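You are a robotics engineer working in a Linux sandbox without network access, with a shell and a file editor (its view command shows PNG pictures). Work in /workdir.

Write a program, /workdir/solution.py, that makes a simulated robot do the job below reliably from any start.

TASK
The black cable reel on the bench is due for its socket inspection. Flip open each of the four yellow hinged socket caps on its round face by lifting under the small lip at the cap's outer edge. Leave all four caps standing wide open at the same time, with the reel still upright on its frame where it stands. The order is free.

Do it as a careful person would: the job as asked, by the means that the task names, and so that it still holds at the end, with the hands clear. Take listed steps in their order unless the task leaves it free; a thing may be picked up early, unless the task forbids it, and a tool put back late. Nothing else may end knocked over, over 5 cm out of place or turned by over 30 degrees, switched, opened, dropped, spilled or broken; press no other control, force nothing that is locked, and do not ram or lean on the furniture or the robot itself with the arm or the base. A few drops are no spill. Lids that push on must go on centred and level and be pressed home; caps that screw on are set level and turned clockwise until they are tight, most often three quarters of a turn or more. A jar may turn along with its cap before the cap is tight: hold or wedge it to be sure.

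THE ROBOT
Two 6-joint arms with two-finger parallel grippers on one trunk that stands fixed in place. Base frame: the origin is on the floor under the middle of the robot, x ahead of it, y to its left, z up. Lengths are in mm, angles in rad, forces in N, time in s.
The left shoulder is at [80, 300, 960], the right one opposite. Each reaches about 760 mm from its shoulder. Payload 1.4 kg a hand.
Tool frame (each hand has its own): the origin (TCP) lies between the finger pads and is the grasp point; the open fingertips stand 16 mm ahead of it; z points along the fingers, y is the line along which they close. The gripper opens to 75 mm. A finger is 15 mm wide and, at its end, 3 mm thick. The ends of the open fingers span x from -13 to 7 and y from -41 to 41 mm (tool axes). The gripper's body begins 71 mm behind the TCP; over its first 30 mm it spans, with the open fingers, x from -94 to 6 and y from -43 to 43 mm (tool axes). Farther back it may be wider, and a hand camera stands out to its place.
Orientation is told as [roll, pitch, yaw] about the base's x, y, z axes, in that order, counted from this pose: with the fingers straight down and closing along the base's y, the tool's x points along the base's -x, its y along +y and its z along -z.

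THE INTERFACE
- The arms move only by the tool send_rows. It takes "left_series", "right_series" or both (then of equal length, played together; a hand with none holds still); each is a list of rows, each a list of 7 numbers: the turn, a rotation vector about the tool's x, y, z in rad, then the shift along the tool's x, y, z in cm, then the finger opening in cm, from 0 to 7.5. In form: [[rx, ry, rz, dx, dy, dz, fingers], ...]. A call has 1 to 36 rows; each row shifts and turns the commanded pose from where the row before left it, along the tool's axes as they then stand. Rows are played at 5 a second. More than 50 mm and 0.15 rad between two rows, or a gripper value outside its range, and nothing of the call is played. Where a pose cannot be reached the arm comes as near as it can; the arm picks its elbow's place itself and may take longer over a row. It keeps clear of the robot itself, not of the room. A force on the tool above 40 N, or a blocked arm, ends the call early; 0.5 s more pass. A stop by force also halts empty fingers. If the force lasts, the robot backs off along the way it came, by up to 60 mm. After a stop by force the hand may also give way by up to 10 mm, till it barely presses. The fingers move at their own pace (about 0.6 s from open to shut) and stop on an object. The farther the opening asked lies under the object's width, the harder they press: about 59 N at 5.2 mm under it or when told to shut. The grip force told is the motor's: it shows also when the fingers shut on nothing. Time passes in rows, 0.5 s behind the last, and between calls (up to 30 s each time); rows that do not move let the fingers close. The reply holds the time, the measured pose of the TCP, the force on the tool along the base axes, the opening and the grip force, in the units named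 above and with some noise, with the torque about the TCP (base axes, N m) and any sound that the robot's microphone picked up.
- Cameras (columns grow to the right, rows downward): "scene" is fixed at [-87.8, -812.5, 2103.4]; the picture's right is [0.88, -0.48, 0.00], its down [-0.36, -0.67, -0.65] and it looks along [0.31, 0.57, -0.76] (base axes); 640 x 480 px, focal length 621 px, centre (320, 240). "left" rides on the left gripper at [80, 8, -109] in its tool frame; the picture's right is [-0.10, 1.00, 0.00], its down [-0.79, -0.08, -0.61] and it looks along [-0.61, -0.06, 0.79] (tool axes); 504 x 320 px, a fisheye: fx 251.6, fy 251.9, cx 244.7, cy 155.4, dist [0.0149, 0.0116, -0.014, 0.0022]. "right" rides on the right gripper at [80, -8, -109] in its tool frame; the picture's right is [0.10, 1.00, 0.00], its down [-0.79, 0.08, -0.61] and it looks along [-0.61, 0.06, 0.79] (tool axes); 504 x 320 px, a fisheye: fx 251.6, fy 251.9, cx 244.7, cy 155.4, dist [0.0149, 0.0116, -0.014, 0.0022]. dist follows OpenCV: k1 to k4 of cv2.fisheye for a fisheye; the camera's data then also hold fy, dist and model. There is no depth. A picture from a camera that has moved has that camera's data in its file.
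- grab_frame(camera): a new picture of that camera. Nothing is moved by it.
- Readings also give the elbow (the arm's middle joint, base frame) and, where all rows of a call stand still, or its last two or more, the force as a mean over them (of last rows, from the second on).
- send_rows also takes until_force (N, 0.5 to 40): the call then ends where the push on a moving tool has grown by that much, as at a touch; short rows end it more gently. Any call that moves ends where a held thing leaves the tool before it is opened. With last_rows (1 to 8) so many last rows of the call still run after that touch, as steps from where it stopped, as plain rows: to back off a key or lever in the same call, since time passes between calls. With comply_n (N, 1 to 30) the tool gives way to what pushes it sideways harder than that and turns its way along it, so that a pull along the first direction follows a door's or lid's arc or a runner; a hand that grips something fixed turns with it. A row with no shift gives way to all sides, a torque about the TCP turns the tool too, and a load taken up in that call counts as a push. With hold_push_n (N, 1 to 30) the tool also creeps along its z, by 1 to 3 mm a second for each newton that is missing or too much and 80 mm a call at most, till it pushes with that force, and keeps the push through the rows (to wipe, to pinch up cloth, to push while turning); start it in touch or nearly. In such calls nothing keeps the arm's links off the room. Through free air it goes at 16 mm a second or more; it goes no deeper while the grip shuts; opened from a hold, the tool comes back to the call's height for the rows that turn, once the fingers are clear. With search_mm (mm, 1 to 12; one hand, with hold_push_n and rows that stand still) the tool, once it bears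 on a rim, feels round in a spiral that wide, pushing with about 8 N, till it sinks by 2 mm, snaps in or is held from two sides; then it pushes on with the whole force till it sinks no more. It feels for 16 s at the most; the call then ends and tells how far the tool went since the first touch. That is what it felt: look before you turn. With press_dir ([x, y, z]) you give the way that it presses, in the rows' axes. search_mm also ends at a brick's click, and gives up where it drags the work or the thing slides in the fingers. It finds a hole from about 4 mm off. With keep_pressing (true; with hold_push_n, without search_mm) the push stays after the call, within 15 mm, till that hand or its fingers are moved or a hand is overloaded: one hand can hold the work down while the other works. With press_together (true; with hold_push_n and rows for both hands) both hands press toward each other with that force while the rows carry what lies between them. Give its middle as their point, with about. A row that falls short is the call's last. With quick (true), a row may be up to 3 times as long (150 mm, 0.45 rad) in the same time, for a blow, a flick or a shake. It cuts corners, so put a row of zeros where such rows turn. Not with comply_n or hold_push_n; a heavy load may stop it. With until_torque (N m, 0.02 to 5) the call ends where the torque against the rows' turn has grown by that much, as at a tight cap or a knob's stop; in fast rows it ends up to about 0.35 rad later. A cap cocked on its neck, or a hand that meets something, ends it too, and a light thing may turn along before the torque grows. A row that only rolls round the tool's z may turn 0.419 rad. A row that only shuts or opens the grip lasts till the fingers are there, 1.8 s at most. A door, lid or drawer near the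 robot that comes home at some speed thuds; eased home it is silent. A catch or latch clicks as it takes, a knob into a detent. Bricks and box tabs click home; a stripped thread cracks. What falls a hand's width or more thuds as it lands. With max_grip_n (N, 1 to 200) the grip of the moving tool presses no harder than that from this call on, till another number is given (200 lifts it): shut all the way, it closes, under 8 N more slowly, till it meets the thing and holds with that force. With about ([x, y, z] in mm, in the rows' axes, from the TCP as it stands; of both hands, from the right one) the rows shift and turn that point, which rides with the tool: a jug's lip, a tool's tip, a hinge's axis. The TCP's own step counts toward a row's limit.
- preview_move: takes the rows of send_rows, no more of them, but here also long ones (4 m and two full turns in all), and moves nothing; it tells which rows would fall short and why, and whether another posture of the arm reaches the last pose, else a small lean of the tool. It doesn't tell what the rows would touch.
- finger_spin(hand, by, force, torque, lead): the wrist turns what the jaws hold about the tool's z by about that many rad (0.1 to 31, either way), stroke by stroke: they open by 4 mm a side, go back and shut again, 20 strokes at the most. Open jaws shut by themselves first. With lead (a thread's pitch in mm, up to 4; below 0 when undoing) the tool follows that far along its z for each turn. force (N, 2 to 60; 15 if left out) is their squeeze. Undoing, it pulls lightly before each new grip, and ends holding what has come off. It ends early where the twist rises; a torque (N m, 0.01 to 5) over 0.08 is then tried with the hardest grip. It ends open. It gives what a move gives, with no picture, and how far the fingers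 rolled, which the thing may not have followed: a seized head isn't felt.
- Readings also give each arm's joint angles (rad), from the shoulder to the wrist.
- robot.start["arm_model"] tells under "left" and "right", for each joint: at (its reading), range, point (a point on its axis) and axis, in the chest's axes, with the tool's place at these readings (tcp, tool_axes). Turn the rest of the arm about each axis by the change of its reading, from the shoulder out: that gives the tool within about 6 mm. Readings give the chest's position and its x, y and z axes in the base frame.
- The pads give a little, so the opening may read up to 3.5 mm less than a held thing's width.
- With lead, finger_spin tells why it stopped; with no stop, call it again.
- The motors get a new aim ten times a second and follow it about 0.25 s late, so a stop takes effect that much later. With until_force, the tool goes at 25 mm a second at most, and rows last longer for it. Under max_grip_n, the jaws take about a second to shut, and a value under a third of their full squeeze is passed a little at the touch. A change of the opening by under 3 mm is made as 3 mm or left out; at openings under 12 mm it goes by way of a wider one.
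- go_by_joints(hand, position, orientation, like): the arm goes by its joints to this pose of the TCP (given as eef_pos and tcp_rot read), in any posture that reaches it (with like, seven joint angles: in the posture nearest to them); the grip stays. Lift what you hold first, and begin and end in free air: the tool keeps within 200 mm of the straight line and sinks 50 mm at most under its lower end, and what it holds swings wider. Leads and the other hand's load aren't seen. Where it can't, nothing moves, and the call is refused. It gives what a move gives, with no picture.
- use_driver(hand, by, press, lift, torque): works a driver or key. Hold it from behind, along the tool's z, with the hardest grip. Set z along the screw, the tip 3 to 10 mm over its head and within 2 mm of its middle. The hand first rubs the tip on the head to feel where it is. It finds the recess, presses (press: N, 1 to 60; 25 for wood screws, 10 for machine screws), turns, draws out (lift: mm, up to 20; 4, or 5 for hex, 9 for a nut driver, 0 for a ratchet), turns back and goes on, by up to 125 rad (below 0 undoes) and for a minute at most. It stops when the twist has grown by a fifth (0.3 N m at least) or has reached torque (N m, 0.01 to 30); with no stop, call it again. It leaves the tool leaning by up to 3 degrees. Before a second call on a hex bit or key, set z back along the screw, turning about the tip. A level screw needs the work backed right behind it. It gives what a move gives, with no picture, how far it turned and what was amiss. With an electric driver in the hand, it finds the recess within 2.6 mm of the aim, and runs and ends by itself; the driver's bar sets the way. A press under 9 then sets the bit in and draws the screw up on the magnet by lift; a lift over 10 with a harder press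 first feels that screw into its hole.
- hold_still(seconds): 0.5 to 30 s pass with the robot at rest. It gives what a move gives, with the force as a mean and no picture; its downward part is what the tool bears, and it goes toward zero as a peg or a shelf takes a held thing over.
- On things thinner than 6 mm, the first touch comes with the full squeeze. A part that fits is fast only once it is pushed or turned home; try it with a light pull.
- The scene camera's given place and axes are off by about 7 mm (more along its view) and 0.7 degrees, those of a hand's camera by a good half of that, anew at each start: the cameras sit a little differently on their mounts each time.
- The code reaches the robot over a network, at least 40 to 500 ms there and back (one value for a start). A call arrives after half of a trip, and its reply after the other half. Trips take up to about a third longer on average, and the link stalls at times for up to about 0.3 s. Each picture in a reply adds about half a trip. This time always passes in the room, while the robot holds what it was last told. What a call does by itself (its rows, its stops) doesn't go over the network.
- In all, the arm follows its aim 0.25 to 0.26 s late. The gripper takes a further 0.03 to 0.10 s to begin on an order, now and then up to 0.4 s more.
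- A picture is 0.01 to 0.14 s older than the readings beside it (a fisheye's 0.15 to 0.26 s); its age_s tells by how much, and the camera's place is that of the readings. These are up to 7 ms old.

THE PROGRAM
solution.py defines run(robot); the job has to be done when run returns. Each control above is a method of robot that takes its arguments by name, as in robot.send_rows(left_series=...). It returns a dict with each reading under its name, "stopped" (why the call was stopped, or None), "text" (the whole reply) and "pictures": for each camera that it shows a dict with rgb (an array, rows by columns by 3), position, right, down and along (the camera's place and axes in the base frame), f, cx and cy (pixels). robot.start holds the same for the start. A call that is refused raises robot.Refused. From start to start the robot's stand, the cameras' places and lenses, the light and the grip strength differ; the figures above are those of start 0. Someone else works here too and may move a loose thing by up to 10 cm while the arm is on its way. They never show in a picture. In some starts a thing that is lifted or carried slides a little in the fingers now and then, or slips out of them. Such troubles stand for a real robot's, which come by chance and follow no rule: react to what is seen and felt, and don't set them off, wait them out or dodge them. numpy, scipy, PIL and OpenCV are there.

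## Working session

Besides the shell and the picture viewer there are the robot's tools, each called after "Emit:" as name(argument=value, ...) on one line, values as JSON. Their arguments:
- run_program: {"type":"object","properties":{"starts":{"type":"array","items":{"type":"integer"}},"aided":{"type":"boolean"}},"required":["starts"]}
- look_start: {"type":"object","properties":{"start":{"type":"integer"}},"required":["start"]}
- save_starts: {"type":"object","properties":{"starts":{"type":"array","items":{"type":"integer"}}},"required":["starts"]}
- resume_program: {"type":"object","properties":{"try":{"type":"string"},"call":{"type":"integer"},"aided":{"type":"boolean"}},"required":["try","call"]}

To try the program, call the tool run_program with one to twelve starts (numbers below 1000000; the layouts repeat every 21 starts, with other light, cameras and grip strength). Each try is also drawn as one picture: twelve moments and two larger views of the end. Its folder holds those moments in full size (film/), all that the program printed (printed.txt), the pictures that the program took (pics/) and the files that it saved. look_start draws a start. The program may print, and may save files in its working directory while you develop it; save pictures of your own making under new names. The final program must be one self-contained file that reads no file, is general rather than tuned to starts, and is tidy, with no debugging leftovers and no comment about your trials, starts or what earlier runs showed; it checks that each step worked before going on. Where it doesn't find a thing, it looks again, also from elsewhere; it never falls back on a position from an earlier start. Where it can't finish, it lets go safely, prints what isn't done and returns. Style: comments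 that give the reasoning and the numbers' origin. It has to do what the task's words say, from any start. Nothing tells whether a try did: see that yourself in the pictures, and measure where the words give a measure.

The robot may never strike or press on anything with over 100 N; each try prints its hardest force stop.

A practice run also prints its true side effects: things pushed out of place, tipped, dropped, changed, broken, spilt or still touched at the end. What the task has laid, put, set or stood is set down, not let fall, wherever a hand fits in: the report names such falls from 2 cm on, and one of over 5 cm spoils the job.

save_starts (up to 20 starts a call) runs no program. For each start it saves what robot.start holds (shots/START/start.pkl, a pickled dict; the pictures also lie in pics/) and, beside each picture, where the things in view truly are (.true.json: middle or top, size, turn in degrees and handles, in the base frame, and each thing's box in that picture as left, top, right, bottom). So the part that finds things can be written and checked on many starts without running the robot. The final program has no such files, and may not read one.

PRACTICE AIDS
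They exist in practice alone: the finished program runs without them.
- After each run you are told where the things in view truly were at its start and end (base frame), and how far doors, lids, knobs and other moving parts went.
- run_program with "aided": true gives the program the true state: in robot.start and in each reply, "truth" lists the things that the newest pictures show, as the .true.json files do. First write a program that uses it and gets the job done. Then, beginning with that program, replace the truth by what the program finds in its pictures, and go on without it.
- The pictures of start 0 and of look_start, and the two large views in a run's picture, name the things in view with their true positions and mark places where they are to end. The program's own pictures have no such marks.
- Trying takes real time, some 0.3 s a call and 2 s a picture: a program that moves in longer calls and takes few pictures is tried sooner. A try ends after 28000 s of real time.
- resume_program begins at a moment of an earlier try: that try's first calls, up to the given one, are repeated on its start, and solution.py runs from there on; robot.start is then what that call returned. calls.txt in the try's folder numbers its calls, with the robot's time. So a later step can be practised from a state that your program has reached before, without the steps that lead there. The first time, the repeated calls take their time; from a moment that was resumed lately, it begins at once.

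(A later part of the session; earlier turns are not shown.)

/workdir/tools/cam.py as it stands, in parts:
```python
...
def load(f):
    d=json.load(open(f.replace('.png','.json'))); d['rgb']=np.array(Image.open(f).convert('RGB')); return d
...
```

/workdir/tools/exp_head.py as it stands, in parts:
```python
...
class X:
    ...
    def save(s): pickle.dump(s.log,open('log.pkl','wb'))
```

View /workdir/view/a.png

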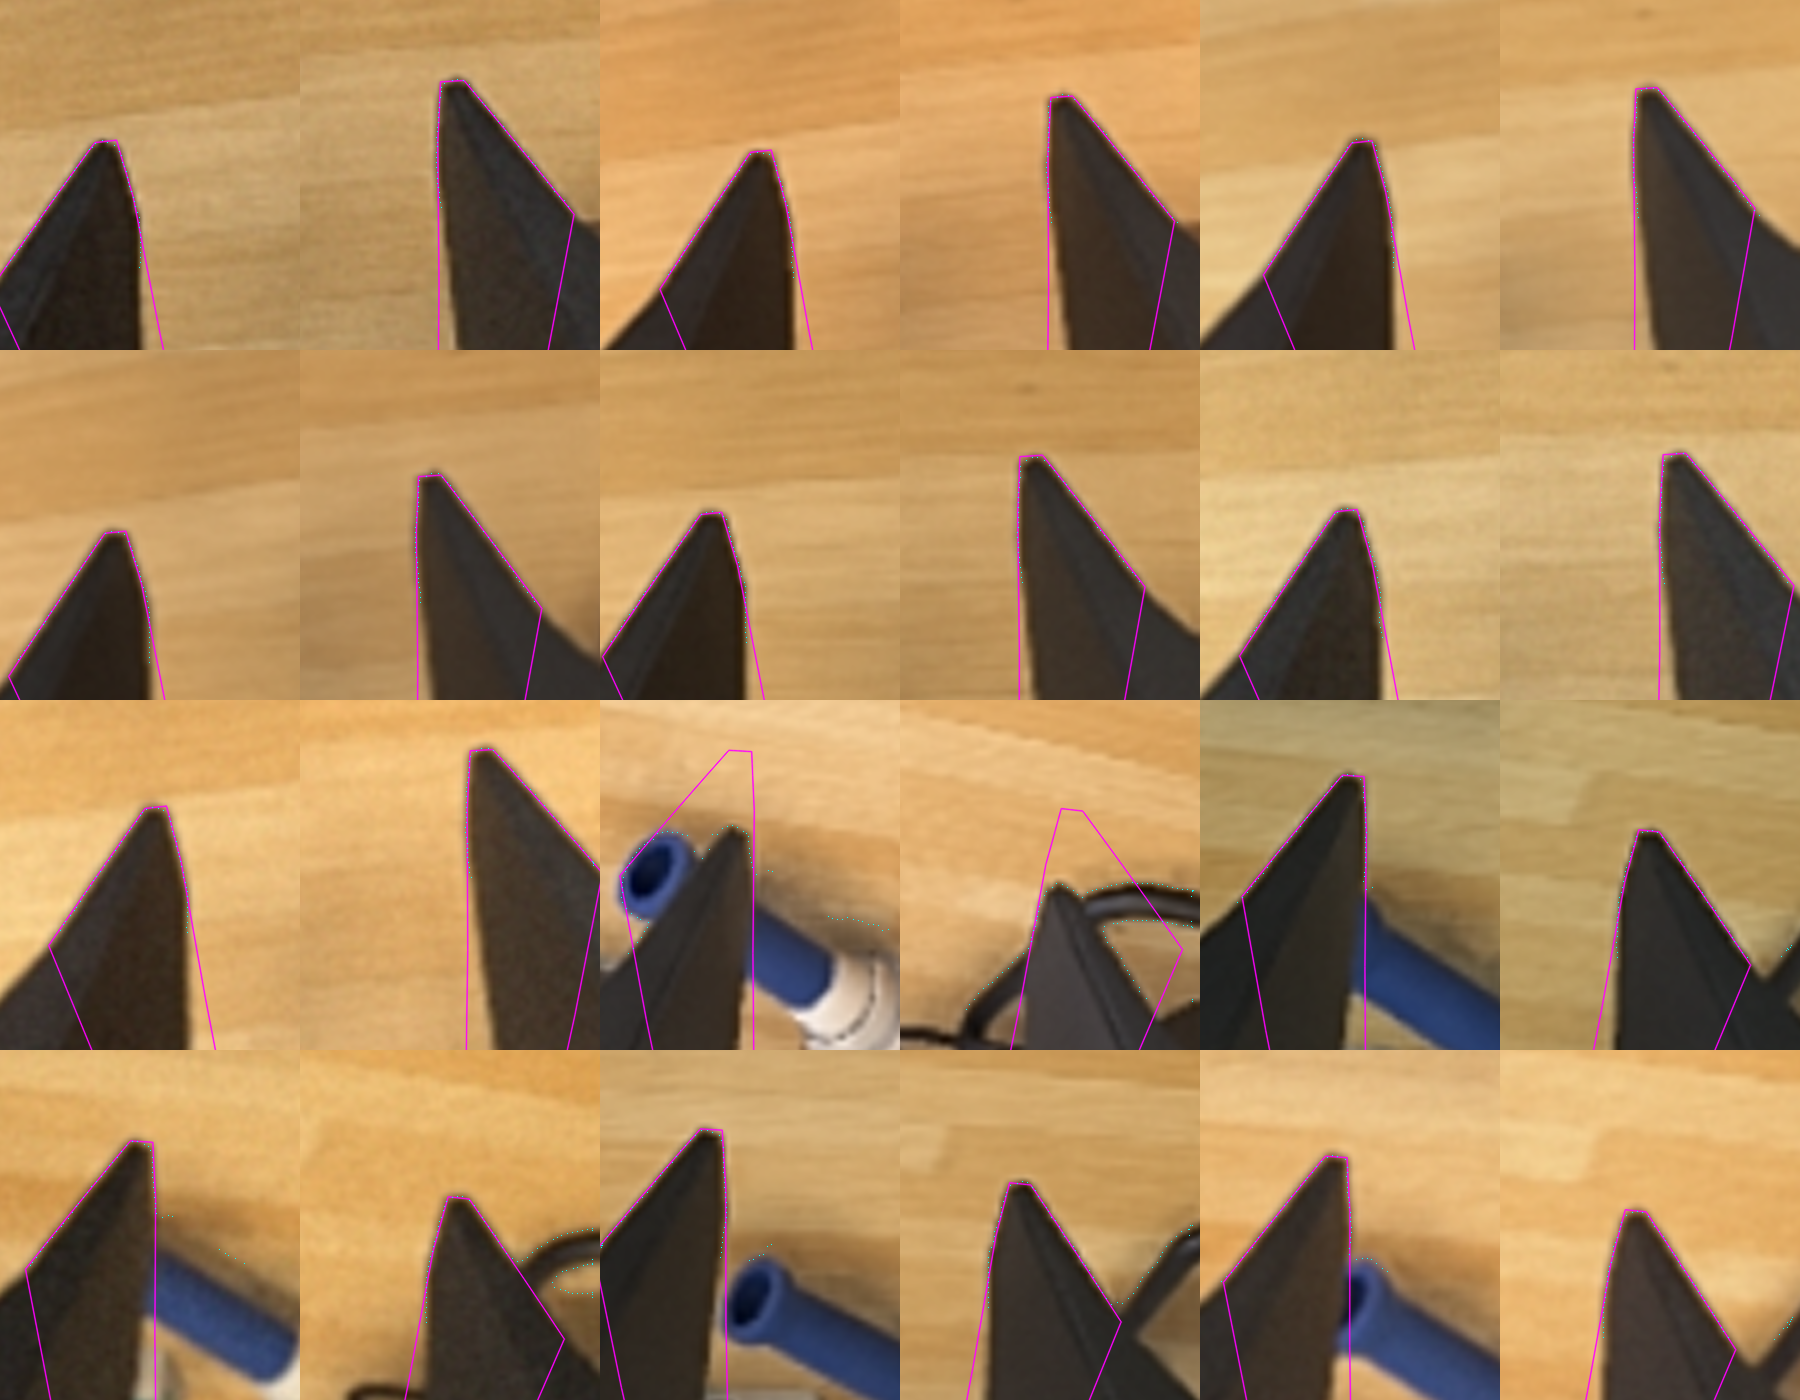

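```bash
cd /workdir && ls -la . tools runs && cat tools/kin.py tools/cam.py tools/exp_head.py
```

```text
.:
total 36
drwxr-xr-x  8 agent agent 4096 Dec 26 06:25 .
drwxr-xr-x 22 root  root  4096 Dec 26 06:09 ..
drwxr-xr-x  2 agent agent 4096 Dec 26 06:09 pics
drwxr-xr-x 13 agent agent 4096 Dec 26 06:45 runs
drwxr-xr-x 26 agent agent 4096 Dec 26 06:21 shots
-rw-r--r--  1 agent agent 2904 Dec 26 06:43 solution.py
drwxr-xr-x  3 agent agent 4096 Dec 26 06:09 start0
drwxr-xr-x  2 agent agent 4096 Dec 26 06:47 tools
drwxr-xr-x  2 agent agent 4096 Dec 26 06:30 view

runs:
total 52
drwxr-xr-x 13 agent agent 4096 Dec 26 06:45 .
drwxr-xr-x  8 agent agent 4096 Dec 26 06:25 ..
drwxr-xr-x  4 agent agent 4096 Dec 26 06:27 003_start0
drwxr-xr-x  4 agent agent 4096 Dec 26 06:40 004_start0
drwxr-xr-x  4 agent agent 4096 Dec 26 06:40 004_start1
drwxr-xr-x  4 agent agent 4096 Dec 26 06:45 005_start1
drwxr-xr-x  4 agent agent 4096 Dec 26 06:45 005_start16
drwxr-xr-x  4 agent agent 4096 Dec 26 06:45 005_start19
drwxr-xr-x  4 agent agent 4096 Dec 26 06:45 005_start2
drwxr-xr-x  4 agent agent 4096 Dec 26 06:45 005_start3
drwxr-xr-x  4 agent agent 4096 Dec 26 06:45 005_start5
drwxr-xr-x  4 agent agent 4096 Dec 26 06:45 005_start7
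drwxr-xr-x  4 agent agent 4096 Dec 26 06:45 005_start9

tools:
total 76
drwxr-xr-x 2 agent agent 4096 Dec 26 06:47 .
drwxr-xr-x 8 agent agent 4096 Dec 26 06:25 ..
-rw-r--r-- 1 agent agent 1247 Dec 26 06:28 cam.py
-rw-r--r-- 1 agent agent 2300 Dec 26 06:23 e1.py
-rw-r--r-- 1 agent agent 1565 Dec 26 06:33 e2.py
-rw-r--r-- 1 agent agent  709 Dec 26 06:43 e3.py
-rw-r--r-- 1 agent agent 2195 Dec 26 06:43 exp_head.py
-rw-r--r-- 1 agent agent 1567 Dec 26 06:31 finger.py
-rw-r--r-- 1 agent agent 2726 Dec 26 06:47 fitfinger.py
-rw-r--r-- 1 agent agent 4377 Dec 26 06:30 fitshape.py
-rw-r--r-- 1 agent agent 1626 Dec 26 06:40 fric.py
-rw-r--r-- 1 agent agent  779 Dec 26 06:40 fric2.py
-rw-r--r-- 1 agent agent 1633 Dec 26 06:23 kin.py
-rw-r--r-- 1 agent agent  514 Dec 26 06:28 mont.py
-rw-r--r-- 1 agent agent  908 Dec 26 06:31 overlay.py
-rw-r--r-- 1 agent agent 1065 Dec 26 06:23 reach.py
-rw-r--r-- 1 agent agent  574 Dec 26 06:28 rect.py
-rw-r--r-- 1 agent agent  798 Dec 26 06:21 summ.py
import numpy as np, pickle
from scipy.spatial.transform import Rotation as Rot
from scipy.optimize import least_squares
R0=np.diag([-1.,1,-1])
def rv(v): return Rot.from_rotvec(v).as_matrix()
def unit(v): v=np.asarray(v,float); return v/np.linalg.norm(v)
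class Arm:
    def __init__(s,start,hand):
        m=start['arm_model'][hand]
        s.at=np.array(m['at']); s.rng=np.array(m['range']); s.pt=np.array(m['point']); s.ax=np.array(m['axis'])
        s.tcp=np.array(m['tcp']); 
        u,_,vt=np.linalg.svd(np.array(m['tool_axes']).T); s.R=u@vt
        s.chest=np.array(start['chest position']); s.free=[0,1,3,4,5,6]
    def fk(s,q,all=False):
        R=np.eye(3); t=s.chest.copy(); P=[];A=[]
        for i in s.free:
            a=unit(s.ax[i]); P.append(R@s.pt[i]+t); A.append(R@a)
            Ri=rv(a*(q[i]-s.at[i])); t=t+R@(s.pt[i]-Ri@s.pt[i]); R=R@Ri
        if all: return R@s.tcp+t,R@s.R,np.array(P),np.array(A)
        return R@s.tcp+t,R@s.R
    def ik(s,p,R,q0=None,n=60):
        q=np.array(s.at if q0 is None else q0,float)
        for k in range(n):
            p1,R1,P,A=s.fk(q,True)
            e=np.r_[(p-p1)/200,Rot.from_matrix(R@R1.T).as_rotvec()]
            if np.linalg.norm(e)<1e-4: break
            J=np.vstack([np.cross(A,p1-P).T/200,A.T])
            d=np.linalg.solve(J.T@J+1e-3*np.eye(6),J.T@e); d*=min(1,0.4/np.abs(d).max())
            q[s.free]+=d; q=np.clip(q,s.rng[:,0],s.rng[:,1])
        return q,np.linalg.norm(e)*200
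    def margin(s,q): return np.minimum(q-s.rng[:,0],s.rng[:,1]-q)[s.free].min()
def frame(z,x):
    z=unit(z); x=unit(np.array(x)-z*np.dot(x,z)); return np.c_[x,np.cross(z,x),z]
import numpy as np, cv2, json
from PIL import Image
def load(f):
    d=json.load(open(f.replace('.png','.json'))); d['rgb']=np.array(Image.open(f).convert('RGB')); return d
def axes(p):
    M=np.array([p['right'],p['down'],p['along']],float).T
    u,_,vt=np.linalg.svd(M); return u@vt
def pix(p,X):
    X=np.asarray(X,float)
    if 'dist' in p:
        r=np.hypot(X[...,0],X[...,1])+1e-9; th=np.arctan2(r,X[...,2]); k=p['dist']; t2=th*th
        d=th*(1+t2*(k[0]+t2*(k[1]+t2*(k[2]+t2*k[3]))))
        return np.stack([p['f']*d*X[...,0]/r+p['cx'],p['fy']*d*X[...,1]/r+p['cy']],-1)
    return np.stack([p['f']*X[...,0]/X[...,2]+p['cx'],p['f']*X[...,1]/X[...,2]+p['cy']],-1)
def proj(p,W): return pix(p,(np.asarray(W)-np.array(p['position']))@axes(p))
def rays(p,uv):
    uv=np.asarray(uv,float)
    if 'dist' in p:
        a=(uv[...,0]-p['cx'])/p['f']; b=(uv[...,1]-p['cy'])/p['fy']; d=np.hypot(a,b)+1e-9; th=d.copy(); k=p['dist']
        for _ in range(8):
            t2=th*th; th=d/(1+t2*(k[0]+t2*(k[1]+t2*(k[2]+t2*k[3]))))
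        return np.stack([np.sin(th)*a/d,np.sin(th)*b/d,np.cos(th)],-1)
    v=np.stack([(uv[...,0]-p['cx'])/p['f'],(uv[...,1]-p['cy'])/p['f'],np.ones(uv.shape[:-1])],-1)
    return v/np.linalg.norm(v,axis=-1,keepdims=True)
import numpy as np, pickle, time
from scipy.spatial.transform import Rotation as Rot
np.set_printoptions(precision=3,suppress=True,linewidth=200)
R0=np.diag([-1.,1,-1])
def rv(v): return Rot.from_rotvec(v).as_matrix()
def unit(v): v=np.asarray(v,float); return v/np.linalg.norm(v)
def frame(z,x):
    z=unit(z); x=unit(np.array(x)-z*np.dot(x,z)); return np.c_[x,np.cross(z,x),z]
def rpy(R): return Rot.from_matrix(R@R0).as_euler('xyz').tolist()
class X:
    def __init__(s,robot):
        s.r=robot; s.last=robot.start; s.log=[('start',robot.start)]
        s.w={h:75. for h in ('left','right')}
    def pose(s,h): return np.array(s.last[h+'_eef_pos']),Rot.from_euler('xyz',s.last[h+'_tcp_rot']).as_matrix()@R0
    def call(s,name,tag='',**k):
        try: o=getattr(s.r,name)(**k)
        except s.r.Refused as e:
            print('REFUSED',name,tag,e); return None
        s.log.append((name+':'+tag,o))
        if 'left_eef_pos' in o or 'right_eef_pos' in o: s.last={**s.last,**o}
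        return o
    def show(s,h,tag=''):
        l=s.last; print(tag,h,'t',l['clock'],l[h+'_eef_pos'],l[h+'_tcp_rot'],'F',l[h+'_wrist_force'],'w',l[h+'_width'],'q',l[h+'_joint angles'],l.get('stopped'))
    def move(s,h,p,R,w=None,step=25,tag='',**k):
        p0,Q=s.pose(h)
        if w is not None: s.w[h]=w
        d=np.array(p)-p0; r=Rot.from_matrix(Q.T@R).as_rotvec()
        n=int(max(1,np.ceil(np.linalg.norm(d)/step),np.ceil(np.linalg.norm(r)/0.12)))
        rows=[]
        for i in range(n):
            rows.append([*(r/n),*(Q.T@d/n/10),s.w[h]/10]); Q=Q@rv(r/n)
        rows.append([0,0,0,0,0,0,s.w[h]/10])
        o=s.call('send_rows',tag,**{h+'_series':[[float(v) for v in r] for r in rows]},**k)
        p1,R1=s.pose(h); print(tag,'err',p1-p,np.degrees(Rot.from_matrix(R1@R.T).as_rotvec())); s.show(h,tag); return o
    def joints(s,h,p,R,tag='',**k):
        o=s.call('go_by_joints',tag,hand=h,position=[float(v) for v in p],orientation=rpy(R),**k)
        p1,R1=s.pose(h); print(tag,'err',p1-p,np.degrees(Rot.from_matrix(R1@R.T).as_rotvec())); s.show(h,tag); return o
    def grab(s,c,tag=''): return s.call('grab_frame',tag,camera=c)
    def save(s): pickle.dump(s.log,open('log.pkl','wb'))
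```

```bash
cd /workdir && cat tools/fitshape.py tools/fitfinger.py tools/reach.py tools/mont.py tools/e3.py
```

```text
import sys; sys.path.insert(0,'tools')
from cam import *
from scipy.spatial.transform import Rotation as Rot
from scipy.optimize import least_squares
from scipy.ndimage import map_coordinates
np.set_printoptions(precision=2,suppress=True,linewidth=200)
def yellow(rgb):
    f=rgb.astype(np.float32); r,g,b=f[...,0],f[...,1],f[...,2]
    return (np.minimum(r,g*1.25)-b)
def edges(p):
    rgb=p['rgb']; hsv=cv2.cvtColor(cv2.GaussianBlur(rgb,(0,0),0.7),cv2.COLOR_RGB2HSV)
    m=((hsv[...,0]>17)&(hsv[...,0]<33)&(hsv[...,1]>165)&(hsv[...,2]>85)).astype(np.uint8)
    n,l,s,c=cv2.connectedComponentsWithStats(m); m=np.isin(l,[i for i in range(1,n) if s[i,4]>150]).astype(np.uint8)
    cs,_=cv2.findContours(m,cv2.RETR_LIST,cv2.CHAIN_APPROX_NONE); P=np.vstack([c[:,0] for c in cs if len(c)>30]).astype(float)
    b=cv2.GaussianBlur(m.astype(np.float32),(0,0),1.5); gy,gx=np.gradient(b)
    I=P.astype(int); N=-np.c_[gx[I[:,1],I[:,0]],gy[I[:,1],I[:,0]]]; N/=np.linalg.norm(N,axis=1,keepdims=True)+1e-9
    s=np.arange(-2.5,3.6,0.25); Q=P[:,None]+N[:,None]*s[None,:,None]
    Y=map_coordinates(yellow(rgb),[Q[...,1],Q[...,0]],order=1)
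    hi=Y[:,:3].mean(1); lo=Y[:,-3:].mean(1); fr=np.clip((Y-lo[:,None])/(hi-lo+1e-6)[:,None],0,1)
    off=s[0]-0.125+fr.sum(1)*0.25
    ok=(hi-lo>50)&(P[:,1]>4)&(P[:,1]<rgb.shape[0]-5)
    return (P+N*off[:,None])[ok]
# face frame: X = u of cap 0, Y = t, Z = out of the face; z=0 hinge height
def parts(sh):
    u0,u1,t1,u2,t2,u3,zb,zt,l0,l1,lt,lb,ltop=sh
    pl=[(u0,0),(u1,t1),(u2,t2),(u3,0),(u2,-t2),(u1,-t1)]
    A=np.array([(u,t,z) for u,t in pl for z in (zb,zt)])
    B=np.array([(u,t,z) for u in (l0,l1) for t in (lt,-lt) for z in (lb,ltop)])
    out=[]
    for k in range(4):
        R=Rot.from_rotvec([0,0,k*np.pi/2]).as_matrix(); out+=[A@R.T,B@R.T]
    return out
def sd(ray,V):
    h=cv2.convexHull((V[:,:2]/V[:,2:]).astype(np.float32),returnPoints=False)[:,0]
    n=np.cross(V[h],V[np.roll(h,-1)]); n/=np.linalg.norm(n,axis=1,keepdims=True)
    if n[0]@V.mean(0)>0: n=-n
    return (ray@n.T).max(1)
def res(ray,R,t,P): return np.min([sd(ray,V@R.T+t) for V in P],0)*250
def draw(p,R,t,P,E,sc=3):
    im=cv2.resize(p['rgb'],None,fx=sc,fy=sc,interpolation=cv2.INTER_CUBIC)
    for V in P:
        V=V@R.T+t; h=cv2.convexHull((V[:,:2]/V[:,2:]).astype(np.float32),returnPoints=False)[:,0]
        pts=np.vstack([np.linspace(a,b,6) for a,b in zip(V[h],V[np.roll(h,-1)])])
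        cv2.polylines(im,[(((pix(p,pts)+.5)*sc-.5)*16).astype(np.int32)],True,(255,0,255),1,cv2.LINE_AA,4)
    for e in E: im[int((e[1]+.5)*sc),int((e[0]+.5)*sc)]=(0,255,255)
    return im
if __name__=='__main__':
    fs=['002_left','005_left','007_left','009_left','012_left','029_right','031_right','044_right','047_right']
    ps=[load(f'runs/003_start0/pics/{f}.png') for f in fs]
    a=np.radians(-15.3); u=np.array([0,np.sin(a),np.cos(a)]); n=np.array([-1.,0,0]); RF=np.c_[u,np.cross(n,u),n]; C=np.array([561,79.7,1052.3])
    sh=np.array([7,35,30.5,61,29,73.5,-2,3,67,79,8,3,9.])
    Es=[edges(p) for p in ps]; rs=[rays(p,e) for p,e in zip(ps,Es)]
    poses=[(axes(p).T@RF,axes(p).T@(C-p['position'])) for p in ps]
    def upd(ps_,x): return Rot.from_rotvec(x[:3]/100).as_matrix()@ps_[0],ps_[1]+x[3:6]
    for i in range(len(ps)):
        for fsx in (10,3,1):
            o=least_squares(lambda x:np.r_[res(rs[i],*upd(poses[i],x),parts(sh)),x*0.1],np.zeros(6),loss='cauchy',f_scale=fsx,diff_step=None)
            poses[i]=upd(poses[i],o.x)
    sh0=sh.copy()
    def f(x):
        s=x[:13]; P=parts(s)
        return np.concatenate([res(rs[i],*upd(poses[i],x[13+6*i:19+6*i]),P) for i in range(len(ps))]+[[(s[7]-3)*50,((s[8]+s[9])/2-73.2)*50],(s-sh0)*0.05])
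    o=least_squares(f,np.r_[sh,np.zeros(6*len(ps))],loss='cauchy',f_scale=0.4,max_nfev=40)
    sh=o.x[:13]; print(sh); ims=[]
    for i,p in enumerate(ps):
        R,t=upd(poses[i],o.x[13+6*i:19+6*i]); r=res(rs[i],R,t,parts(sh)); poses[i]=(R,t)
        print(fs[i],len(r),np.median(np.abs(r)),axes(p)@t+p['position']-C,np.degrees(Rot.from_matrix(axes(p)@R@RF.T).as_rotvec()))
        c=pix(p,t); im=draw(p,R,t,parts(sh),Es[i]); x0=int(np.clip(c[0]*3-320,0,1512-640)); y0=int(np.clip(c[1]*3-320,0,960-640)); ims.append(im[y0:y0+640,x0:x0+640])
    Image.fromarray(np.vstack([np.hstack(ims[i:i+3]) for i in (0,3,6)])).save('view/a.png')
    import pickle; pickle.dump((fs,poses,sh),open('view/shape.pkl','wb'))
import sys,glob; sys.path.insert(0,'tools')
from fitshape import *
CAM={'left':(np.array([80.3,8.05,-109.2]),np.array([[-0.0974,0.9952,0],[-0.7876,-0.0771,-0.6114],[-0.6085,-0.0596,0.7913]]).T),
     'right':(np.array([80.3,-8.05,-109.2]),np.array([[0.0974,0.9952,0],[-0.7876,0.0771,-0.6114],[-0.6085,0.0596,0.7913]]).T)}
def finger(sh,sg,w):
    xa,xb,t0,ta,tb,sl,xr=sh
    V=np.array([(xa,0,16),(xa,t0,16),(xb,0,16),(xb,t0,16),(xr,0,-8),(xr,ta,-8),(xb-24*sl,0,-8),(xb-24*sl,tb,-8)])
    return V*[1,sg,1]+[0,sg*w/2,0]
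def fedges(p,hand,w,sg):
    c,A=CAM[hand]; tip=pix(p,(np.array([6,sg*(w/2+1),16])-c)@A)
    g=cv2.cvtColor(p['rgb'],cv2.COLOR_RGB2GRAY); x0,y0=int(tip[0])-30,int(tip[1])-20
    roi=cv2.GaussianBlur(g[y0:y0+60,x0:x0+60],(0,0),0.7); th,m=cv2.threshold(roi,0,1,cv2.THRESH_BINARY_INV+cv2.THRESH_OTSU)
    n,l,s,_=cv2.connectedComponentsWithStats(m); m=(l==1+np.argmax(s[1:,4])).astype(np.uint8)
    cs,_=cv2.findContours(m,cv2.RETR_LIST,cv2.CHAIN_APPROX_NONE); P=np.vstack([c[:,0] for c in cs]).astype(float)
    b=cv2.GaussianBlur(m.astype(np.float32),(0,0),1.5); gy,gx=np.gradient(b)
    P=P[P[:,1]<P[:,1].min()+26]
    I=P.astype(int); N=-np.c_[gx[I[:,1],I[:,0]],gy[I[:,1],I[:,0]]]; N/=np.linalg.norm(N,axis=1,keepdims=True)+1e-9
    P+=[x0,y0]
    s=np.arange(-2.5,3.6,0.25); Q=P[:,None]+N[:,None]*s[None,:,None]
    Y=-map_coordinates(g.astype(float),[Q[...,1],Q[...,0]],order=1)
    hi=Y[:,:3].mean(1); lo=Y[:,-3:].mean(1); fr=np.clip((Y-lo[:,None])/(hi-lo+1e-6)[:,None],0,1)
    off=s[0]-0.125+fr.sum(1)*0.25
    return (P+N*off[:,None])[hi-lo>40]
if __name__=='__main__':
    items=[(f'shots/{s}/pics/000_left.png','left') for s in (0,3,6,9,12,15,21)]+[(sorted(glob.glob(f'runs/005_start{s}/pics/*_right.png'))[1],'right') for s in (1,5,7,16,19)]+[(sorted(glob.glob(f'runs/005_start{s}/pics/*_left.png'))[2],'left') for s in (1,7,16)]
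    D=[]
    for f,h in items:
        p=load(f); E=np.vstack([fedges(p,h,75,sg) for sg in (1,-1)]); D.append((p,h,E,rays(p,E)))
    def sol(sh,h,d): c,A=CAM[h]; return [(finger(sh,sg,75)-c-d)@A for sg in (1,-1)]
    sh0=np.array([6,-4,2,7,7,1,6.5])
    def f(x): return np.concatenate([res(r,np.eye(3),0,sol(x[:7],h,x[7+3*i:10+3*i])) for i,(p,h,E,r) in enumerate(D)]+[(x[:7]-sh0)*[50,.1,.1,.1,.1,1,50],x[7:]*0.02])
    x=np.r_[sh0,np.zeros(3*len(D))]
    for fs in (5,0.5): x=least_squares(f,x,loss='cauchy',f_scale=fs,max_nfev=30).x
    print(x[:7]); d=x[7:].reshape(-1,3); print(d.T,d.mean(0),d.std(0)); ims=[]
    for i,(p,h,E,r) in enumerate(D[:12]):
        im=draw(p,np.eye(3),0,sol(x[:7],h,d[i]),E,sc=5); ims.append(im[500:850,700:1700][:,np.r_[50:350,700:1000]])
    Image.fromarray(np.vstack([np.hstack(ims[i:i+3]) for i in (0,3,6,9)])).save('view/a.png')
import sys; sys.path.insert(0,'tools')
from kin import *
st=pickle.load(open('shots/0/start.pkl','rb'))
np.set_printoptions(precision=2,suppress=True,linewidth=200)
for hand in ['left','right']:
    a=Arm(st,hand)
    for fx in [560,660]:
      for k in range(4):
        ang=np.radians(-15.5-90*k); u=np.array([0,np.sin(ang),np.cos(ang)]); t=np.cross([1,0,0],u)
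        p=np.array([fx,80,1052])+75*u
        out=[]
        for tilt in [0,20,40,60]:
            z=np.array([1,0,0])*np.cos(np.radians(tilt))-u*np.sin(np.radians(tilt))
            s=''
            for nm,x in [('in',-u),('out',u),('+t',t),('-t',-t)]:
                R=frame(z,x)
                best=None
                for q0 in [[0,0.3,0,1.5,0,1.57,0],[0.5,0.3,0,1.5,-.5,1.57,1.5],[0.5,0.3,0,1.5,-.5,1.57,-1.5]]:
                    q,e=a.ik(p-16*z,R,q0)
                    if e<1: best=q;break
                s+=f'{nm}:{a.margin(best):.2f} ' if best is not None else f'{nm}:---- '
            out.append(f'{tilt}[{s}]')
        print(hand,fx,['top','right','bottom','left'][k],' '.join(out))
import sys,glob
from PIL import Image, ImageDraw
# mont.py out cols scale files...
out,cols,sc=sys.argv[1],int(sys.argv[2]),float(sys.argv[3]); fs=sys.argv[4:]
W,H=int(504*sc),int(320*sc)
im=Image.new('RGB',(W*cols,H*((len(fs)+cols-1)//cols)))
for i,f in enumerate(fs):
    a=Image.open(f).convert('RGB'); s=min(W/a.width,H/a.height); a=a.resize((int(a.width*s),int(a.height*s)),Image.LANCZOS)
    ImageDraw.Draw(a).text((5,5),f.split('/')[-1],fill=(0,255,0))
    im.paste(a,(W*(i%cols),H*(i//cols)))
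im.save(out)
def run(robot):
    x=X(robot)
    fx=[t for t in robot.start['truth'] if 'first socket' in t['name']][0]['centre'][0]
    for h,sg in (('left',1),('right',-1)):
        p,R=x.pose(h)
        x.move(h,[p[0]-15,p[1],1060],R,tag='up')
        assert x.pose(h)[0][2]>1030
        x.joints(h,[340,sg*250,1120],frame([.5,0,-1],[-1,0,0]),tag='cal'); x.grab(h,h+'cal')
        x.joints(h,[380,80+sg*120,1130],frame([1,-sg*.2,-.6],[0,0,-1]),tag='look'); x.grab(h,h+'look')
        x.joints(h,[fx-70,80+sg*20,1070],frame([1,-sg*.2,-.5],[0,0,-1]),tag='near'); x.grab(h,h+'near')
        x.move(h,*x.pose(h),w=0); x.grab(h,h+'shut')
        x.joints(h,[330,sg*300,1100],frame([1,0,-1],[0,0,-1]),tag='home')
    x.save()
```

View /workdir/start0/pics/000_scene.png

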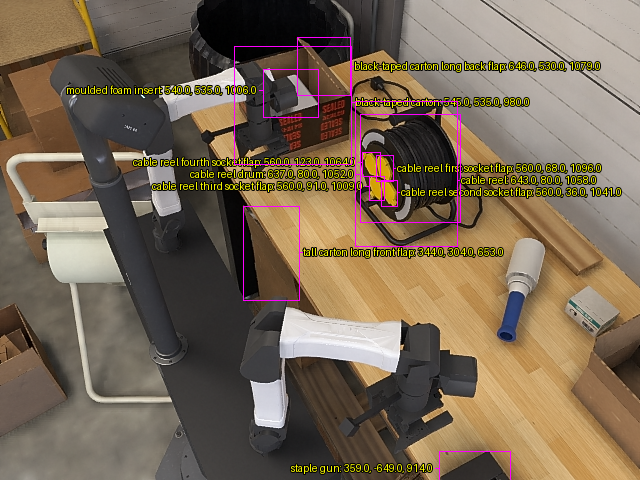

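```bash
cd /workdir && ls runs/003_start0/pics runs/005_start1/pics | grep png; cat shots/0/pics/000_scene.true.json | head -c 3500; python3 tools/mont.py view/a.png 2 1.8 runs/003_start0/pics/005_left.png runs/003_start0/pics/009_left.png runs/003_start0/pics/031_right.png runs/003_start0/pics/047_right.png
```

```text
000_left.png
000_right.png
000_scene.png
002_left.png
005_left.png
007_left.png
009_left.png
012_left.png
014_left.png
029_right.png
031_right.png
033_right.png
036_right.png
038_right.png
039_left.png
042_right.png
044_right.png
047_right.png
048_scene.png
000_left.png
000_right.png
000_scene.png
003_left.png
005_left.png
008_left.png
010_left.png
015_right.png
017_right.png
019_right.png
022_right.png
{"time_s": 0.0, "things": [{"name": "cable reel first socket flap", "centre": [560.0, 68.0, 1096.0], "handles": [[555.0, 60.0, 1123.0]], "moves": "turns", "axis": [0.0, -0.96, -0.26], "pivot": [561.0, 74.0, 1072.0], "now": 0.1, "shut_open": [0.0, 95.0], "box": [376, 155, 393, 181]}, {"name": "cable reel second socket flap", "centre": [560.0, 36.0, 1041.0], "handles": [[555.0, 9.0, 1033.0]], "moves": "turns", "axis": [0.0, 0.26, -0.96], "pivot": [561.0, 60.0, 1047.0], "now": -0.0, "shut_open": [0.0, 95.0], "box": [381, 180, 397, 206]}, {"name": "cable reel third socket flap", "centre": [560.0, 91.0, 1009.0], "handles": [[555.0, 99.0, 982.0]], "moves": "turns", "axis": [0.0, 0.96, 0.26], "pivot": [561.0, 85.0, 1033.0], "now": -0.0, "shut_open": [0.0, 95.0], "box": [369, 176, 384, 200]}, {"name": "cable reel fourth socket flap", "centre": [560.0, 123.0, 1064.0], "handles": [[555.0, 150.0, 1072.0]], "moves": "turns", "axis": [0.0, -0.26, 0.96], "pivot": [561.0, 99.0, 1058.0], "now": 0.0, "shut_open": [0.0, 95.0], "box": [362, 152, 380, 176]}, {"name": "staple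 gun lever", "centre": [288.0, -629.0, 914.0], "handles": [[263.0, -675.0, 914.0]], "moves": "turns", "axis": [0.0, 0.0, 1.0], "pivot": [310.0, -580.0, 914.0], "now": -0.0, "shut_open": [0.0, 22.0]}, {"name": "staple gun", "centre": [359.0, -649.0, 914.0], "size": [193.0, 28.0, 122.0], "yaw": -90.0, "tilt": 90, "foot_top_z": [900.0, 928.0], "box": [439, 451, 510, 480]}, {"name": "moulded foam insert", "centre": [540.0, 535.0, 1006.0], "size": [200.0, 130.0, 205.0], "yaw": -93.0, "tilt": 0, "foot_top_z": [904.0, 1109.0], "box": [263, 69, 318, 117]}, {"name": "black-taped carton", "centre": [545.0, 535.0, 980.0], "size": [275.0, 240.0, 161.0], "yaw": -93.0, "tilt": 0, "foot_top_z": [900.0, 1061.0], "box": [234, 46, 351, 164]}, {"name": "staple gun magazine slider", "centre": [403.0, -753.0, 914.0], "handles": [[400.0, -753.0, 914.0]], "moves": "slides", "axis": [0.0, -1.0, 0.0], "now": 0.0, "shut_open": [0.0, 90.0]}, {"name": "tall carton long front flap", "centre": [344.0, 304.0, 653.0], "handles": [[337.0, 304.0, 722.0]], "moves": "turns", "axis": [0.07, -1.0, 0.0], "pivot": [352.0, 305.0, 572.0], "now": 96.0, "shut_open": [0.0, 190.0], "box": [243, 206, 299, 300]}, {"name": "cable reel drum", "centre": [637.0, 80.0, 1052.0], "handles": [[552.0, 100.0, 951.0]], "moves": "turns", "axis": [1.0, 0.0, 0.0], "pivot": [640.0, 80.0, 1052.0], "now": 0.2, "shut_open": [0.0, 360.0], "box": [360, 114, 460, 222]}, {"name": "black-taped carton long back flap", "centre": [646.0, 530.0, 1079.0], "handles": [[636.0, 530.0, 1087.0]], "moves": "turns", "axis": [0.05, 1.0, 0.0], "pivot": [663.0, 529.0, 1063.0], "now": 42.0, "shut_open": [0.0, 190.0], "box": [297, 37, 350, 95]}, {"name": "cable reel", "centre": [643.0, 80.0, 1058.0], "size": [235.0, 201.0, 322.0], "yaw": -90.0, "tilt": 0, "foot_top_z":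 [896.0, 1220.0], "box": [355, 101, 457, 246]}]}
```

View /workdir/view/a.png

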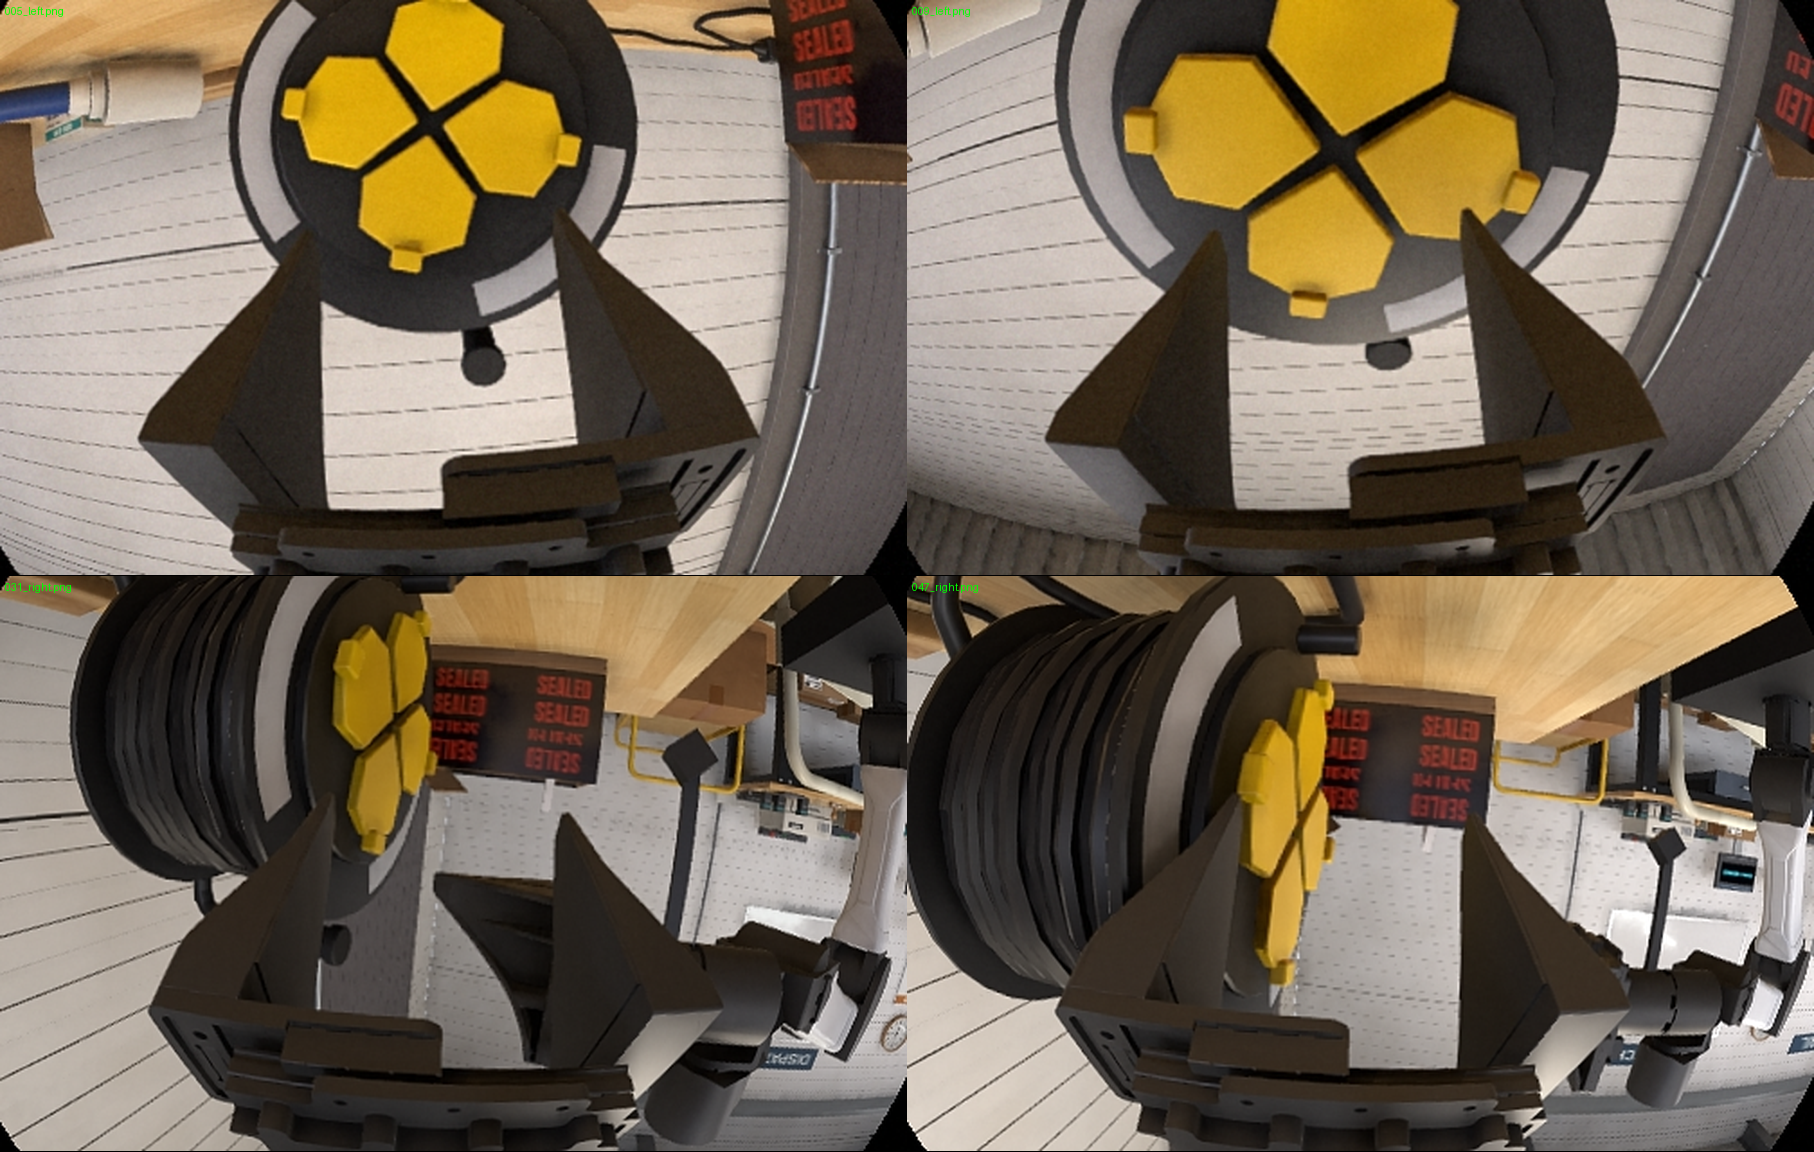

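```bash
cd /workdir && cat runs/005_start1/pics/003_left.json; python3 - <<'E'
import pickle,numpy as np
l=pickle.load(open('runs/005_start1/log.pkl','rb'))
for n,o in l[:5]:
    print(n,[k for k in o.keys()])
p=l[3][1]['pictures']['left']; print({k:v for k,v in p.items() if k!='rgb'})
print(l[2][1]['text'])
E
python3 - <<'E'
import sys,glob; sys.path.insert(0,'/workdir/tools')
from cam import *
ims=[]
for f in ['runs/003_start0/pics/005_left.png','runs/005_start1/pics/005_left.png','runs/005_start7/pics/005_left.png','runs/005_start16/pics/017_right.png']:
    p=load('/workdir/'+f); a=p['rgb'][100:200,130:370]
    a=(255*(a/255.)**0.5).astype(np.uint8)
    ims.append(cv2.resize(a,None,fx=4,fy=4,interpolation=cv2.INTER_CUBIC))
Image.fromarray(np.vstack([np.hstack(ims[:2]),np.hstack(ims[2:])])).save('/workdir/view/a.png')
E
```

```text
{"position": [219.8, 258.7, 1179.4], "right": [0.0957, 0.9944, 0.0464], "down": [0.4397, -0.0839, 0.8942], "along": [0.8931, -0.0652, -0.4452], "f": 251.6, "cx": 244.7, "cy": 155.4, "fy": 251.9, "dist": [0.0149, 0.0116, -0.014, 0.0022], "model": "fisheye", "age_s": 0.211}start ['stopped', 'text', 'clock', 'left_eef_pos', 'left_tcp_rot', 'left_wrist_force', 'left_torque', 'left_width', 'left_gripper_force', 'left_joint angles', 'left_elbow', 'right_eef_pos', 'right_tcp_rot', 'right_wrist_force', 'right_torque', 'right_width', 'right_gripper_force', 'right_joint angles', 'right_elbow', 'chest position', 'chest axes', 'truth', 'pictures', 'arm_model']
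send_rows:up ['stopped', 'text', 'clock', 'left_eef_pos', 'left_tcp_rot', 'left_wrist_force', 'left_torque', 'left_width', 'left_gripper_force', 'left_joint angles', 'left_elbow', 'left hand out of reach, approached as far as the arm can', 'right_eef_pos', 'right_tcp_rot', 'right_wrist_force', 'right_torque', 'right_width', 'right_gripper_force', 'right_joint angles', 'right_elbow', "left joints allow a turn about the tool's z of", 'chest position', 'chest axes', 'truth', 'pictures']
go_by_joints:cal ['stopped', 'text', 'clock', 'left_eef_pos', 'left_tcp_rot', 'left_wrist_force', 'left_torque', 'left_width', 'left_gripper_force', 'left_joint angles', 'left_elbow', 'right_eef_pos', 'right_tcp_rot', 'right_wrist_force', 'right_torque', 'right_width', 'right_gripper_force', 'right_joint angles', 'right_elbow', 'chest position', 'chest axes', 'truth', 'pictures']
grab_frame:leftcal ['stopped', 'text', 'taken', 'truth', 'pictures']
go_by_joints:look ['stopped', 'text', 'clock', 'left_eef_pos', 'left_tcp_rot', 'left_wrist_force', 'left_torque', 'left_width', 'left_gripper_force', 'left_joint angles', 'left_elbow', 'right_eef_pos', 'right_tcp_rot', 'right_wrist_force', 'right_torque', 'right_width', 'right_gripper_force', 'right_joint angles', 'right_elbow', 'chest position', 'chest axes', 'truth', 'pictures']
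{'position': array([ 219.8,  258.7, 1179.4]), 'right': array([0.0957, 0.9944, 0.0464]), 'down': array([ 0.4397, -0.0839,  0.8942]), 'along': array([ 0.8931, -0.0652, -0.4452]), 'f': 251.6, 'cx': 244.7, 'cy': 155.4, 'fy': 251.9, 'dist': array([ 0.0149,  0.0116, -0.014 ,  0.0022]), 'model': 'fisheye', 'age_s': 0.211}
clock: 3.2
left_eef_pos: [339.8, 249.8, 1117.4]
left_tcp_rot: [0.003, -0.454, -0.009]
left_wrist_force: [-0.3, 1.4, -1.8]
left_torque: [-0.05, 0.03, -0.05]
left_width: 75.1
left_gripper_force: 0.1
left_joint angles: [0.201, -0.065, 0.0, 1.337, 1.424, 1.658, 0.173]
left_elbow: [63.0, 298.9, 1223.0]
right_eef_pos: [304.8, -301.6, 883.9]
right_tcp_rot: [-0.01, 0.005, -0.014]
right_wrist_force: [-0.1, -1.0, 0.3]
right_torque: [-0.03, -0.02, 0.0]
right_width: 75.1
right_gripper_force: 0.1
right_joint angles: [-0.002, 0.141, 0.0, 2.066, 0.939, 1.581, 0.012]
right_elbow: [117.0, -300.1, 1220.9]
chest position: [-0.0, -0.0, 960.0]
chest axes: [[1.0, 0.0, 0.0], [0.0, 1.0, 0.0], [0.0, 0.0, 1.0]]Traceback (most recent call last):
  File "<stdin>", line 5, in <module>
  File "/workdir/tools/cam.py", line 4, in load
    d=json.load(open(f.replace('.png','.json'))); d['rgb']=np.array(Image.open(f).convert('RGB')); return d
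                ~~~~^^^^^^^^^^^^^^^^^^^^^^^^^^^
FileNotFoundError: [Errno 2] No such file or directory: '/workdir/runs/005_start7/pics/005_left.json'
```

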